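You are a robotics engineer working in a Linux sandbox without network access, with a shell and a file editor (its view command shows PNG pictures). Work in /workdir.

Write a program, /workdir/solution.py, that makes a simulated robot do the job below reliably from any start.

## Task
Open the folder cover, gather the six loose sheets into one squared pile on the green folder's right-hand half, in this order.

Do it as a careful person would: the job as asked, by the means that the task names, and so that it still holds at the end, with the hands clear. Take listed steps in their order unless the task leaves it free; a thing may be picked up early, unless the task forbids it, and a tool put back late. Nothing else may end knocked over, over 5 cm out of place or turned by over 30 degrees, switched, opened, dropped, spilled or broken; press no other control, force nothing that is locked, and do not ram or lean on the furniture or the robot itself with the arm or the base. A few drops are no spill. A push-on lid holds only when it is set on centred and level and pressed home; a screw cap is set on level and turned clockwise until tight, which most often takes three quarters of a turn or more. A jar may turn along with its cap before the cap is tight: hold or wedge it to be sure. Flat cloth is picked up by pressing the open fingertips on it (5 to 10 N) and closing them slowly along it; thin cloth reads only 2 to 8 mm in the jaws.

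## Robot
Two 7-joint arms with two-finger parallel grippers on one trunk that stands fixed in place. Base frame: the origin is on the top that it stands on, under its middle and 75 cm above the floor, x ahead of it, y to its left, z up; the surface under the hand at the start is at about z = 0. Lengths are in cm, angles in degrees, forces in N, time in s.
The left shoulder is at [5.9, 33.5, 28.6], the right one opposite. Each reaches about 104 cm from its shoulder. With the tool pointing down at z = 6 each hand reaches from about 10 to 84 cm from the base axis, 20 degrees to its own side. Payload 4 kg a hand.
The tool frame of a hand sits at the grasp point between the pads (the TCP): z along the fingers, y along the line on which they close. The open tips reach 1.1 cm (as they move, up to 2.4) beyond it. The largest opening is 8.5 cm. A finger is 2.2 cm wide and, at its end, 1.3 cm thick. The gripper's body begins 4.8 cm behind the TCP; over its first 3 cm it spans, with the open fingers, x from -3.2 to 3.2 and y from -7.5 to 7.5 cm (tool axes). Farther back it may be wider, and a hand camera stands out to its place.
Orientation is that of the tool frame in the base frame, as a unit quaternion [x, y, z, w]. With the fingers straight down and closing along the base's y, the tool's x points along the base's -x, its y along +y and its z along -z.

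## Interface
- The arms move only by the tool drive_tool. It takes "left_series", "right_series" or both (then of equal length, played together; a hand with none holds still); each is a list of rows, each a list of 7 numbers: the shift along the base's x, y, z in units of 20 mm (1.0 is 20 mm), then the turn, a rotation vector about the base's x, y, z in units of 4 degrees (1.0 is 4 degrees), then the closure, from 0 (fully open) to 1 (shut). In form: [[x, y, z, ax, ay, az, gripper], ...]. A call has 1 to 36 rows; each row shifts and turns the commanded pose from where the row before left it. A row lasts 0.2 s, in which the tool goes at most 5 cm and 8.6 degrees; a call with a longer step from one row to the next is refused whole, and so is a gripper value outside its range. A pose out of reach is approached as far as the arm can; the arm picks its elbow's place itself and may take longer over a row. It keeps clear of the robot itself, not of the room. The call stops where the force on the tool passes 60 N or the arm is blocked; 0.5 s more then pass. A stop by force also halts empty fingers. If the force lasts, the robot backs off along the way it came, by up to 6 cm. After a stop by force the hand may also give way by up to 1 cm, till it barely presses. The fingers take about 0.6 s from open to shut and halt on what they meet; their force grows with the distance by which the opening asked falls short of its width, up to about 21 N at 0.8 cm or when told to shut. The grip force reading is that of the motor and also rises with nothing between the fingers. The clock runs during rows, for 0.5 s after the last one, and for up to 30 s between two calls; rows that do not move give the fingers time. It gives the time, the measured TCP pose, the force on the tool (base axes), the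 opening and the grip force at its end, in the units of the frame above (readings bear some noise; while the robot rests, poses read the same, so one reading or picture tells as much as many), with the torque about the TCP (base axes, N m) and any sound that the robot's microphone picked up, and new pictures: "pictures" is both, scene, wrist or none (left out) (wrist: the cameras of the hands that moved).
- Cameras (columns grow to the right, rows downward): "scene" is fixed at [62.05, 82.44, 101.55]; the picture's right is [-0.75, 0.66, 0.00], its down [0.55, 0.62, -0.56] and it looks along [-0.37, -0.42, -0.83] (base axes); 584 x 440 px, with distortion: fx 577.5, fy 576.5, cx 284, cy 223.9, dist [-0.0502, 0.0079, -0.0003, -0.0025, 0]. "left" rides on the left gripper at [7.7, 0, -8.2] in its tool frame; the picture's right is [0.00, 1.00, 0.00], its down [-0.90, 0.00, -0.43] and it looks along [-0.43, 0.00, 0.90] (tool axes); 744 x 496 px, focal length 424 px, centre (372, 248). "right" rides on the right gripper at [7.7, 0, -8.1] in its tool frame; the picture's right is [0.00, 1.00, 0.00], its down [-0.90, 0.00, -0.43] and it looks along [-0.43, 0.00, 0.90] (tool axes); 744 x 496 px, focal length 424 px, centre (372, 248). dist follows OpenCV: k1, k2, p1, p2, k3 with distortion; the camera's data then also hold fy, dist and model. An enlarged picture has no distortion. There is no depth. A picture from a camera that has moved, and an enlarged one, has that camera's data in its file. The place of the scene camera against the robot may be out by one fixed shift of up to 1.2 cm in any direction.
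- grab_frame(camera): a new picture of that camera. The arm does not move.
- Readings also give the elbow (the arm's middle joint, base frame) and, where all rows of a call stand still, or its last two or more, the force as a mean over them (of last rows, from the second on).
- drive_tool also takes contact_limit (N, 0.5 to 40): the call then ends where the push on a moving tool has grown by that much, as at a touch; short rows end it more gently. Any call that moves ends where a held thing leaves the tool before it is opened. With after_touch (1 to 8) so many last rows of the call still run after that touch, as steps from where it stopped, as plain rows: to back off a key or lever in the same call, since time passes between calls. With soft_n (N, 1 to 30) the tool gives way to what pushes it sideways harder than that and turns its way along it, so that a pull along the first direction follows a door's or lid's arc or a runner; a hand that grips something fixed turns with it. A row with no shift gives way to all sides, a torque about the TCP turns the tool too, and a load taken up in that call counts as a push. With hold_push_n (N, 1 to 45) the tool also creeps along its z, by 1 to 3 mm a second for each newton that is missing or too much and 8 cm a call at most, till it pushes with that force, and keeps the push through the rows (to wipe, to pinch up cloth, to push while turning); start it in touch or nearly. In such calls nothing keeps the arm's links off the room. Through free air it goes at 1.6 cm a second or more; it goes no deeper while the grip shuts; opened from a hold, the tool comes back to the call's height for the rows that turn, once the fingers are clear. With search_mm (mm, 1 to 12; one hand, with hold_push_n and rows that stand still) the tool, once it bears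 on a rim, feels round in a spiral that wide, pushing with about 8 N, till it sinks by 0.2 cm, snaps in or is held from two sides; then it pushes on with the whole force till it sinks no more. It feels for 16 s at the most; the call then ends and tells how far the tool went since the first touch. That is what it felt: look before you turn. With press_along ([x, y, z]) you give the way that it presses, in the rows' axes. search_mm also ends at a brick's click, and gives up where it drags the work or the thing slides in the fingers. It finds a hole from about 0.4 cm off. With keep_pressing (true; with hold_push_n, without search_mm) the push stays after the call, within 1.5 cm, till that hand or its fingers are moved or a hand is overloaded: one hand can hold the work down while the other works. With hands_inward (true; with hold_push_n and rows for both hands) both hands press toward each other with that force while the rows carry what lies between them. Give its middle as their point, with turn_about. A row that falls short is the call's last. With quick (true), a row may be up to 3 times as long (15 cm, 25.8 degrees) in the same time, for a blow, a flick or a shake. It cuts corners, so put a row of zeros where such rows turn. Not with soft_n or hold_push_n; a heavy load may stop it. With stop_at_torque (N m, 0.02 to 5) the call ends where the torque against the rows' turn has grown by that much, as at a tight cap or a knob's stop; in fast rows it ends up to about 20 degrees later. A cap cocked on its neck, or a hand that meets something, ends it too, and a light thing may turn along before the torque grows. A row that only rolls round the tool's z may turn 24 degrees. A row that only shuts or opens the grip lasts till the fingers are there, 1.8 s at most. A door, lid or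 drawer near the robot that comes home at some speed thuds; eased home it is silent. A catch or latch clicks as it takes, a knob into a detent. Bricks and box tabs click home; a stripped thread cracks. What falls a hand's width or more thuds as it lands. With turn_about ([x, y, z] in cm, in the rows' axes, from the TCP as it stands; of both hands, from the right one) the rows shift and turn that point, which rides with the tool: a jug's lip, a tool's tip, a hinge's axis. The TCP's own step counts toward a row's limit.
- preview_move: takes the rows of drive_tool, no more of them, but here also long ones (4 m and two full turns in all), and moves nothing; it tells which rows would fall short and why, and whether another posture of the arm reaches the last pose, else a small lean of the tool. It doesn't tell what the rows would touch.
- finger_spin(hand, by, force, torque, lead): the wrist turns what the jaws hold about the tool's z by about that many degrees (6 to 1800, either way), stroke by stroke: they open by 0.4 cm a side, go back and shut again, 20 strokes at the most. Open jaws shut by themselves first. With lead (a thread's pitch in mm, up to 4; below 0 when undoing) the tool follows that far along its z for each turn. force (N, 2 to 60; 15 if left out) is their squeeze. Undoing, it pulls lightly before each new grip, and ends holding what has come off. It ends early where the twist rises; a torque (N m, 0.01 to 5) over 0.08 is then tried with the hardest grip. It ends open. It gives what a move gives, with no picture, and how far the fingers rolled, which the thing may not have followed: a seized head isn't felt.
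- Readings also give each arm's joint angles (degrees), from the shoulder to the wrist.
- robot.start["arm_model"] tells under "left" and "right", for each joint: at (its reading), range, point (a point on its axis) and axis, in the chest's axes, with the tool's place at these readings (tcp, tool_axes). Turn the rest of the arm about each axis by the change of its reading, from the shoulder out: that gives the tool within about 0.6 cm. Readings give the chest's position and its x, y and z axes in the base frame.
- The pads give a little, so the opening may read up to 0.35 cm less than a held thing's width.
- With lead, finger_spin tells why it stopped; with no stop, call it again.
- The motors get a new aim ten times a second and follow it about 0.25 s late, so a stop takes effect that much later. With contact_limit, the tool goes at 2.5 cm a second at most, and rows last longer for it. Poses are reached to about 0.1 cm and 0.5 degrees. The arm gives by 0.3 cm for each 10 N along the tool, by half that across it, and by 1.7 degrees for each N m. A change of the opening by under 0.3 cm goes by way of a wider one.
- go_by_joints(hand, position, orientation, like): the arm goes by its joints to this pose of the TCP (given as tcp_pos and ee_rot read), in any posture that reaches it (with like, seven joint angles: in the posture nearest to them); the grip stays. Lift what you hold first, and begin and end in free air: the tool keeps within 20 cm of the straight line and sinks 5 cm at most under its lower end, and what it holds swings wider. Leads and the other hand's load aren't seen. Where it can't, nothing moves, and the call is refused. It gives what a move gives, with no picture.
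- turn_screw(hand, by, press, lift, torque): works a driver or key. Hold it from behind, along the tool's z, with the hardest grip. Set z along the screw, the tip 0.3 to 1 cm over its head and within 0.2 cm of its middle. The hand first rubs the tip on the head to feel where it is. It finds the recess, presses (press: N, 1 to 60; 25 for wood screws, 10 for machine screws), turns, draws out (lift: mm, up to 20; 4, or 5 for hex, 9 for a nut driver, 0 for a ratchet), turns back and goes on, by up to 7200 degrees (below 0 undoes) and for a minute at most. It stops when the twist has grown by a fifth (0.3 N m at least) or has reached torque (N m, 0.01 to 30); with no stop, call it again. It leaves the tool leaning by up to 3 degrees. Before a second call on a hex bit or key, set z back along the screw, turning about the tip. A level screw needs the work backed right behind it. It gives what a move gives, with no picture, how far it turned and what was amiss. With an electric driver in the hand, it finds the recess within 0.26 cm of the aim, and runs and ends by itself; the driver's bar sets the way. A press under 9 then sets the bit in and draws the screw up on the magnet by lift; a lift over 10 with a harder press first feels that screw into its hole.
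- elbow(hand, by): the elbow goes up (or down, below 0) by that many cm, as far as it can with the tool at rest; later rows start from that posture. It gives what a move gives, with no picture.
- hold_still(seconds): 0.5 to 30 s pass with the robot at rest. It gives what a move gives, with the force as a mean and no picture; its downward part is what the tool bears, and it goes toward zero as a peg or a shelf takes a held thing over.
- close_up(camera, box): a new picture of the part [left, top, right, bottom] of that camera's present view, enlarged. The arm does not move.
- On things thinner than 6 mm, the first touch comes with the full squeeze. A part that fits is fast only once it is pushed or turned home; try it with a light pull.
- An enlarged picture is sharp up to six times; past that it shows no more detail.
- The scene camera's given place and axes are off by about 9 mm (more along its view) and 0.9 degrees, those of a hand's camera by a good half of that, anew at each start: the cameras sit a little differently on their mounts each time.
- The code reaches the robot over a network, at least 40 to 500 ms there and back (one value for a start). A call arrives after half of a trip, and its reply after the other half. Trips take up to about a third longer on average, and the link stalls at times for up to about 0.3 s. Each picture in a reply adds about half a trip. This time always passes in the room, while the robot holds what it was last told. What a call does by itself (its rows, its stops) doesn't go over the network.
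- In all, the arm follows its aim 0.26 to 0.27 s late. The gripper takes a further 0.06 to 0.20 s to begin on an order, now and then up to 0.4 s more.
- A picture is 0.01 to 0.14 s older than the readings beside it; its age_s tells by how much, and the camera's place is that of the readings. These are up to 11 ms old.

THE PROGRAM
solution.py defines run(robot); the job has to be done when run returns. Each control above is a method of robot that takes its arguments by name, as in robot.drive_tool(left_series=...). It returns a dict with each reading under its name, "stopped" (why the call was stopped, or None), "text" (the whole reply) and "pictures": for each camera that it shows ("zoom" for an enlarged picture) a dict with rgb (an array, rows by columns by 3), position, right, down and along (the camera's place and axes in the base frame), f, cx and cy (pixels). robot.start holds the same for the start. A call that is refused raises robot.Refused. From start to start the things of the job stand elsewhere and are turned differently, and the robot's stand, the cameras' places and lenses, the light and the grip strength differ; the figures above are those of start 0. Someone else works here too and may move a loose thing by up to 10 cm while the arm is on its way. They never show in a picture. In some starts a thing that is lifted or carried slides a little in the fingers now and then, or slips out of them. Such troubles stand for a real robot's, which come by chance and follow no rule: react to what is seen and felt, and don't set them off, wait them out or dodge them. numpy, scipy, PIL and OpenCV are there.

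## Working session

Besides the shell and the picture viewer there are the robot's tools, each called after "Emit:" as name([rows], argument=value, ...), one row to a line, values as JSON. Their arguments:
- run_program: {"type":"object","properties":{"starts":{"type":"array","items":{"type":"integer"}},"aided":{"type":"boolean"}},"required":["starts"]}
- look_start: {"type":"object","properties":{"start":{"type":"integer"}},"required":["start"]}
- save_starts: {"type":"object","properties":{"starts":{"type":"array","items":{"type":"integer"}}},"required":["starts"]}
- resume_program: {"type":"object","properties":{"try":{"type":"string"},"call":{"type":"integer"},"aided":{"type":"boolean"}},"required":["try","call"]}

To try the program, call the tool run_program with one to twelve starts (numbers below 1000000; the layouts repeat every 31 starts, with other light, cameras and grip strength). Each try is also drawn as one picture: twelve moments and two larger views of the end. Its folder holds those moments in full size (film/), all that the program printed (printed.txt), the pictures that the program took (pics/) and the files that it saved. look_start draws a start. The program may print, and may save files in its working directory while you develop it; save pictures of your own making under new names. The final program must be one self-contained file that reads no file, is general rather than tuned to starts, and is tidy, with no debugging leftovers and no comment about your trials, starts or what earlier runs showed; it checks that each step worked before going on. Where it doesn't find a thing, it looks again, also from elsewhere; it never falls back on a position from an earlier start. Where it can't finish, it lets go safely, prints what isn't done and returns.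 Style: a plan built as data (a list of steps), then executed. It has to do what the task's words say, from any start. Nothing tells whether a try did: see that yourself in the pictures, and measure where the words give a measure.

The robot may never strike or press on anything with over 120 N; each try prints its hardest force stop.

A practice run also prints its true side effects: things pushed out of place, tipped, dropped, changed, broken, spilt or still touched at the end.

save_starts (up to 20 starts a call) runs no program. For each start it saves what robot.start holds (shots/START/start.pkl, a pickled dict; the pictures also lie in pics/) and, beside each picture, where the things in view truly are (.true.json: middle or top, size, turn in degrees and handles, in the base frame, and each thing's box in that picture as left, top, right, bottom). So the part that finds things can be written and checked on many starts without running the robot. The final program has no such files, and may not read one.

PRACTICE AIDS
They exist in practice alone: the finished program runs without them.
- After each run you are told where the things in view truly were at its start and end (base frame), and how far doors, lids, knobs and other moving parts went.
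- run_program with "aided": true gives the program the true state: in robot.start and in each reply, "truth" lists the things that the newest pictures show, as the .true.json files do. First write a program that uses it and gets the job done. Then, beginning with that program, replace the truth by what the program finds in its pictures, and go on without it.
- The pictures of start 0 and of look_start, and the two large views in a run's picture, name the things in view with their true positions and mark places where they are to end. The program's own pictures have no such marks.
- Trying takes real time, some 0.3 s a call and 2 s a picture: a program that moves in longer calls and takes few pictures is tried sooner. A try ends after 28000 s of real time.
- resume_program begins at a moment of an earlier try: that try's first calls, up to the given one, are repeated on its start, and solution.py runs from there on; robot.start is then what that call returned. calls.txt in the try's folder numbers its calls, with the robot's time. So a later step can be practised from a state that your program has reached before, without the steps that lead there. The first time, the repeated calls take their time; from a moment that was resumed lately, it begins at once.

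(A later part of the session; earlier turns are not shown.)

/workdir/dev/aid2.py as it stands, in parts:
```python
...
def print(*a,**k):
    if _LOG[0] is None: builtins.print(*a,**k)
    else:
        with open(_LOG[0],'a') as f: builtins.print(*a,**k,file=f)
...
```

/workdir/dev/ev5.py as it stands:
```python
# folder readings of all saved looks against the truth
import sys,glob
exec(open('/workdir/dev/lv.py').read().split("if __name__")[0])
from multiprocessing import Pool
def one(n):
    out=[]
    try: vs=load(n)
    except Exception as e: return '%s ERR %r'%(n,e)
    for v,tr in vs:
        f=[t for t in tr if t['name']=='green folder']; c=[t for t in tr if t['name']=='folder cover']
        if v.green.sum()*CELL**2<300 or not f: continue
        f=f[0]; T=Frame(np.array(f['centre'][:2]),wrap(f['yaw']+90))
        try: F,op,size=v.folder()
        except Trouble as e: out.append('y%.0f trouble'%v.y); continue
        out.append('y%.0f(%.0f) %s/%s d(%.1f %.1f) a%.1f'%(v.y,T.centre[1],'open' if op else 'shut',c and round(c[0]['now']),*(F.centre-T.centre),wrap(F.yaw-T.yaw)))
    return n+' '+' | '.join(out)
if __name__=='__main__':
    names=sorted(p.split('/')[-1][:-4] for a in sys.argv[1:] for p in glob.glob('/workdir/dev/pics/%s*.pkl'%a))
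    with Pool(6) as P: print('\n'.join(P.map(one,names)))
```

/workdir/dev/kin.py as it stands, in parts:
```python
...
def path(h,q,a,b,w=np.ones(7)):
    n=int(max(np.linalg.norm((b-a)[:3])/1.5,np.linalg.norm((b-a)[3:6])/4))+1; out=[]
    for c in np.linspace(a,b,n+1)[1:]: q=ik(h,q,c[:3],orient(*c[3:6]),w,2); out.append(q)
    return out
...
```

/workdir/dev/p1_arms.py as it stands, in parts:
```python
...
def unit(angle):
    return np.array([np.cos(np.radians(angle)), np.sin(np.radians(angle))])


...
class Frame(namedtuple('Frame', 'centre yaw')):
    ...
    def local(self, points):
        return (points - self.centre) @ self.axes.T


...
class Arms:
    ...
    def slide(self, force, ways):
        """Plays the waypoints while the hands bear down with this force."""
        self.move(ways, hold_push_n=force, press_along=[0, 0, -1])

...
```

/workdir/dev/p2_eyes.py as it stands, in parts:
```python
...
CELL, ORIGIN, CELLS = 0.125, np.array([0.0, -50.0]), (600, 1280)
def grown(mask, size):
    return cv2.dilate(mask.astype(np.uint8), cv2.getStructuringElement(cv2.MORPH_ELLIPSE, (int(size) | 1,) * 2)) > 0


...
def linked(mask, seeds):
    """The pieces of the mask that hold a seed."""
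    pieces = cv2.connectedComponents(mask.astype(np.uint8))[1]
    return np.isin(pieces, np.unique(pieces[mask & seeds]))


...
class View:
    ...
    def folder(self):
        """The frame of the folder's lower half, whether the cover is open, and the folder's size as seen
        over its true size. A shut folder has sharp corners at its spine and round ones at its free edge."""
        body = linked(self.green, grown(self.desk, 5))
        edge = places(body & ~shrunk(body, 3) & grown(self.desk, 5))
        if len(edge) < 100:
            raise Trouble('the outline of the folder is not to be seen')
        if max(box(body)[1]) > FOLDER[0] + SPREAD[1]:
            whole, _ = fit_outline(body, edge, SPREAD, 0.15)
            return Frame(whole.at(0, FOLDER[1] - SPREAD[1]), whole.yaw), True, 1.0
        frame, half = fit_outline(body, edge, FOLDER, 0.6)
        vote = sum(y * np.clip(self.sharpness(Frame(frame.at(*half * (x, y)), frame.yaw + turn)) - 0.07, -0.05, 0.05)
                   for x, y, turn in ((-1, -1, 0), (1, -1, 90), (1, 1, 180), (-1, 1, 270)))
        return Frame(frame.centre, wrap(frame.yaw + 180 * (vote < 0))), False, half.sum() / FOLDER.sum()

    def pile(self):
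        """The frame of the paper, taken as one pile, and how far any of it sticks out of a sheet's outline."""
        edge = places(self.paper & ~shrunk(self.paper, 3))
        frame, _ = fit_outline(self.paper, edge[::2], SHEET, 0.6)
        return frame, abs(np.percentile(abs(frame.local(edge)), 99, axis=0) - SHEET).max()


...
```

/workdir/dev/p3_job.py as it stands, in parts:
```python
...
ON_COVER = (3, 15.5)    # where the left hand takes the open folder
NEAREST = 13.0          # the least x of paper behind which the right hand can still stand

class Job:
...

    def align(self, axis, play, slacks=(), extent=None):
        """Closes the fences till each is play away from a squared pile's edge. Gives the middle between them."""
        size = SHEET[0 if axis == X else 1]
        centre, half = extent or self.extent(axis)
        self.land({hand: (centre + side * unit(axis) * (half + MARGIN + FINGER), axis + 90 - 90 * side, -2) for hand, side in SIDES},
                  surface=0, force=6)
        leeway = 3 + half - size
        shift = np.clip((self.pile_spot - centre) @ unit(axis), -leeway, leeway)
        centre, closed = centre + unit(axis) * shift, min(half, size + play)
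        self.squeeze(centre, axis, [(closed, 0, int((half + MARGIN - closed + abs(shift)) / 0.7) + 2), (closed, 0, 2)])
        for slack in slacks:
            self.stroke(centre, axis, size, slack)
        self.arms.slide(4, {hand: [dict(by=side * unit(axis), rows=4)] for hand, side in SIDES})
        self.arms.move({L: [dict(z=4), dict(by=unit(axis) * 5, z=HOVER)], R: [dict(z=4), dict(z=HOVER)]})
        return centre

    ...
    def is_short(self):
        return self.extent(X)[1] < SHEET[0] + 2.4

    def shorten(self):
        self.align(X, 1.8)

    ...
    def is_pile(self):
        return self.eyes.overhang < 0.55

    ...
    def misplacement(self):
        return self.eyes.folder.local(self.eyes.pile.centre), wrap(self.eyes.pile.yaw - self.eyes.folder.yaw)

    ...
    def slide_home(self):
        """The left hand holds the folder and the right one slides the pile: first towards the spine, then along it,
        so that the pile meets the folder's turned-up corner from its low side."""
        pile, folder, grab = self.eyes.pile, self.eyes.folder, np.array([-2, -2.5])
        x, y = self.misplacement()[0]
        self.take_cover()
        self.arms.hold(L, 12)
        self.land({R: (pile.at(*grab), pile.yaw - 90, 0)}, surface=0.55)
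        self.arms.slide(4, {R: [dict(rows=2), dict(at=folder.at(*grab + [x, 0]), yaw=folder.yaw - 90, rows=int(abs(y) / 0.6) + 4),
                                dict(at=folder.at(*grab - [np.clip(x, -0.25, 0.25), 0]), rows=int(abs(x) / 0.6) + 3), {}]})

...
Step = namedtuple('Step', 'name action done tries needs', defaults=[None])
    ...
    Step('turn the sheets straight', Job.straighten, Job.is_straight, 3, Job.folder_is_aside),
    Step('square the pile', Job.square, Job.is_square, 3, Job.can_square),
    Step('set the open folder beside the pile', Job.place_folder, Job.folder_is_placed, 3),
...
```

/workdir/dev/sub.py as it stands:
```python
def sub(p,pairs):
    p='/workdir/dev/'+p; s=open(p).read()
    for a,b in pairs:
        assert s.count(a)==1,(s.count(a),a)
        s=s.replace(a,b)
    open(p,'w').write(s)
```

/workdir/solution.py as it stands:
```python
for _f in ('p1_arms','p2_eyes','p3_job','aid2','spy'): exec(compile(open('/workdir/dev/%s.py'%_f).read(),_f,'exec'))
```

View /workdir/dev/v.png

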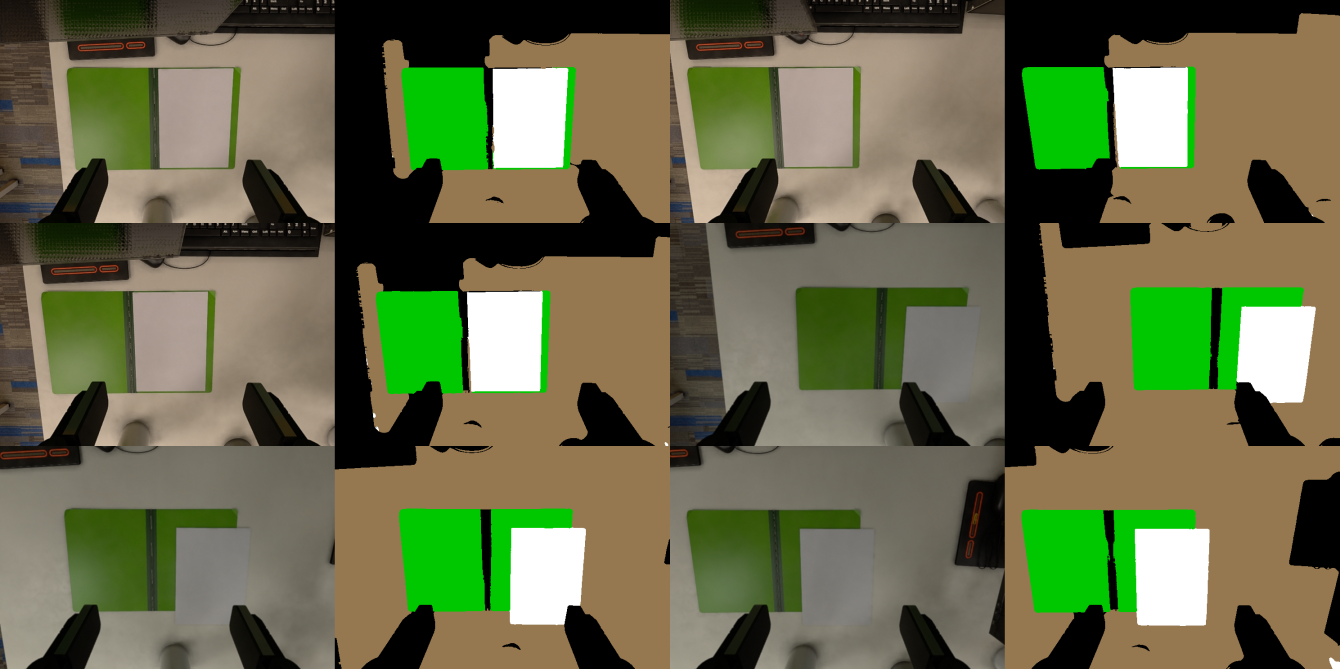

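```bash
cd /workdir && cat > /tmp/e5.py <<'EOF'
import sys; sys.path.insert(0,'/workdir/dev')
from sub import sub
sub('p2_eyes.py',[
('''        body = linked(self.green, grown(self.desk, 5))
''','''        body = self.green & linked(grown(self.green | self.paper, 4 / CELL), self.green & grown(self.desk, 5))
'''),
])
sub('p3_job.py',[
('self.eyes.overhang < 0.55','self.eyes.overhang < 0.75'),
('''    def align(self, axis, play, slacks=(), extent=None):''','''    def align(self, axis, play, slacks=(), extent=None, beyond=0):'''),
('''shift = np.clip((self.pile_spot - centre) @ unit(axis), -leeway, leeway)''','''shift = np.clip((self.pile_spot - centre) @ unit(axis) + beyond, -leeway, leeway)'''),
('self.align(X, 1.8)','self.align(X, 1.8, beyond=2.5)'),
('SHEET[0] + 2.4','SHEET[0] + 2.7'),
('''    Step('square the pile',''','''    Step('keep the sheets away from the robot', Job.draw_out, Job.near_end_is_free, 3),
    Step('square the pile','''),
('''        return self.eyes.folder.local(self.eyes.pile.centre), wrap''','''        return self.eyes.folder.local(self.eyes.pile.centre) - HOME, wrap'''),
('''NEAREST = 13.0 ''','''HOME = (0, -0.4)        # the pile's place on the folder, clear of the spine
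NEAREST = 13.0 '''),
('''        self.arms.slide(4, {R: [dict(rows=2), dict(at=folder.at(*grab + [x, 0]), yaw=folder.yaw - 90, rows=int(abs(y) / 0.6) + 4),
                                dict(at=folder.at(*grab - [np.clip(x, -0.25, 0.25), 0]), rows=int(abs(x) / 0.6) + 3), {}]})''',
'''        way = [folder.at(*grab + HOME + [along, 0]) for along in (x, -np.clip(x, -0.25, 0.25))]     # the pile lags a little
        self.arms.slide(4, {R: [dict(rows=2), dict(at=way[0], yaw=folder.yaw - 90, rows=int(abs(y) / 0.6) + 4),
                                dict(at=way[1], rows=int(abs(x) / 0.6) + 3), {}]})'''),
])
EOF
python /tmp/e5.py; python dev/ev5.py 4_1 0_1 | cut -c1-150
```

```text
0_10 y12(45) shut/179 d(-0.8 0.9) a-0.2 | y51(45) open/179 d(-1.0 0.6) a-0.0
0_11 y12(45) shut/179 d(-0.8 0.8) a-0.3 | y50(45) open/179 d(-1.0 0.6) a0.0
0_12 y11(45) shut/179 d(-0.5 0.7) a-0.5 | y22(45) open/179 d(-0.4 0.2) a0.1 | y50(45) open/179 d(-0.6 0.6) a-0.0
0_13 y53(28) open/179 d(-0.8 0.6) a-0.1 | y35(28) open/179 d(-0.5 0.4) a0.1 | y22(28) open/179 d(-0.7 0.6) a0.0
0_14 y36(34) open/179 d(-0.5 0.5) a-0.6 | y22(34) open/179 d(-0.4 0.9) a-0.3 | y11(34) open/179 d(-0.3 0.2) a-0.3
0_15 y42(44) open/179 d(-0.6 0.6) a-0.4 | y12(44) shut/179 d(-0.6 0.9) a-0.7
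0_16 y11(44) shut/179 d(-0.5 0.7) a-0.6 | y49(44) open/179 d(-0.6 0.7) a-0.3
0_17 y11(44) shut/179 d(0.2 0.3) a-0.7 | y21(44) open/179 d(0.2 -0.2) a-0.3 | y49(44) open/179 d(-0.0 0.3) a-0.3
0_18 y52(27) open/179 d(-0.2 0.1) a-0.2 | y34(27) open/179 d(0.0 0.2) a-0.3 | y21(27) open/179 d(-0.0 0.3) a-0.5
0_19 y34(27) open/179 d(0.2 0.2) a-0.3 | y21(27) open/179 d(0.4 0.1) a-0.3
4_10 y5(40) shut/180 d(-0.2 0.2) a-0.4 | y45(40) open/180 d(-0.6 -0.2) a-0.6
4_11 y5(40) shut/180 d(-0.3 0.1) a-0.4 | y45(40) open/180 d(-0.6 -0.3) a-0.5
4_12 y5(40) shut/180 d(-0.2 0.2) a-0.5 | y45(40) open/180 d(-0.7 -0.4) a-0.5
4_13 y5(40) shut/180 d(-0.2 0.1) a-0.6 | y45(40) open/180 d(-0.6 -0.3) a-0.5
4_14 y5(40) shut/180 d(-0.1 0.8) a-0.5 | y46(40) open/180 d(-0.2 0.4) a-0.4
4_15 y46(39) open/180 d(0.0 0.3) a-0.8 | y5(39) shut/180 d(0.2 0.7) a179.3
4_16 y5(39) shut/180 d(0.3 0.8) a179.2 | y16(39) open/180 d(0.2 0.2) a-0.7 | y45(39) open/180 d(0.0 0.4) a-0.9
4_17 y47(22) open/179 d(-0.3 0.8) a-0.5 | y30(22) open/179 d(-0.0 0.7) a-0.5 | y16(22) open/179 d(0.2 0.6) a-0.6
4_18 y30(22) open/179 d(0.1 0.5) a-0.5 | y16(22) open/179 d(0.1 0.3) a-0.7
4_19 y23(22) open/179 d(0.0 0.5) a-0.6
```

View /workdir/runs/037_start7/film.png

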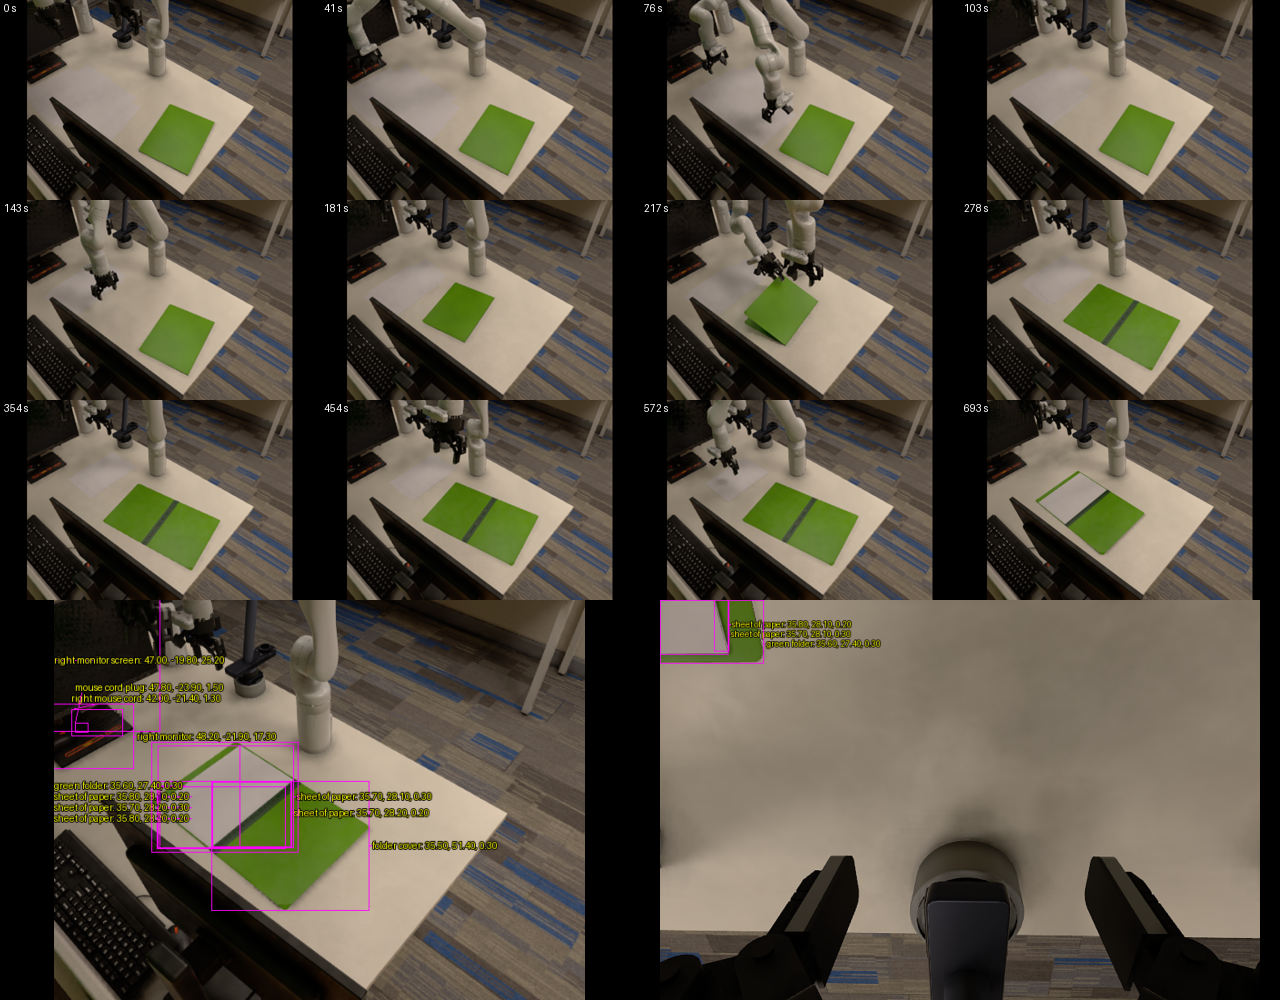

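```bash
cd /workdir && cat dev/p1_arms.py dev/p2_eyes.py dev/p3_job.py > solution.py && python -c "import solution; print(len(solution.PLAN))" && rm -rf __pycache__ && cp solution.py dev/old/sol_v1.py && wc solution.py
```

```text
17
  887  5063 42346 solution.py
```

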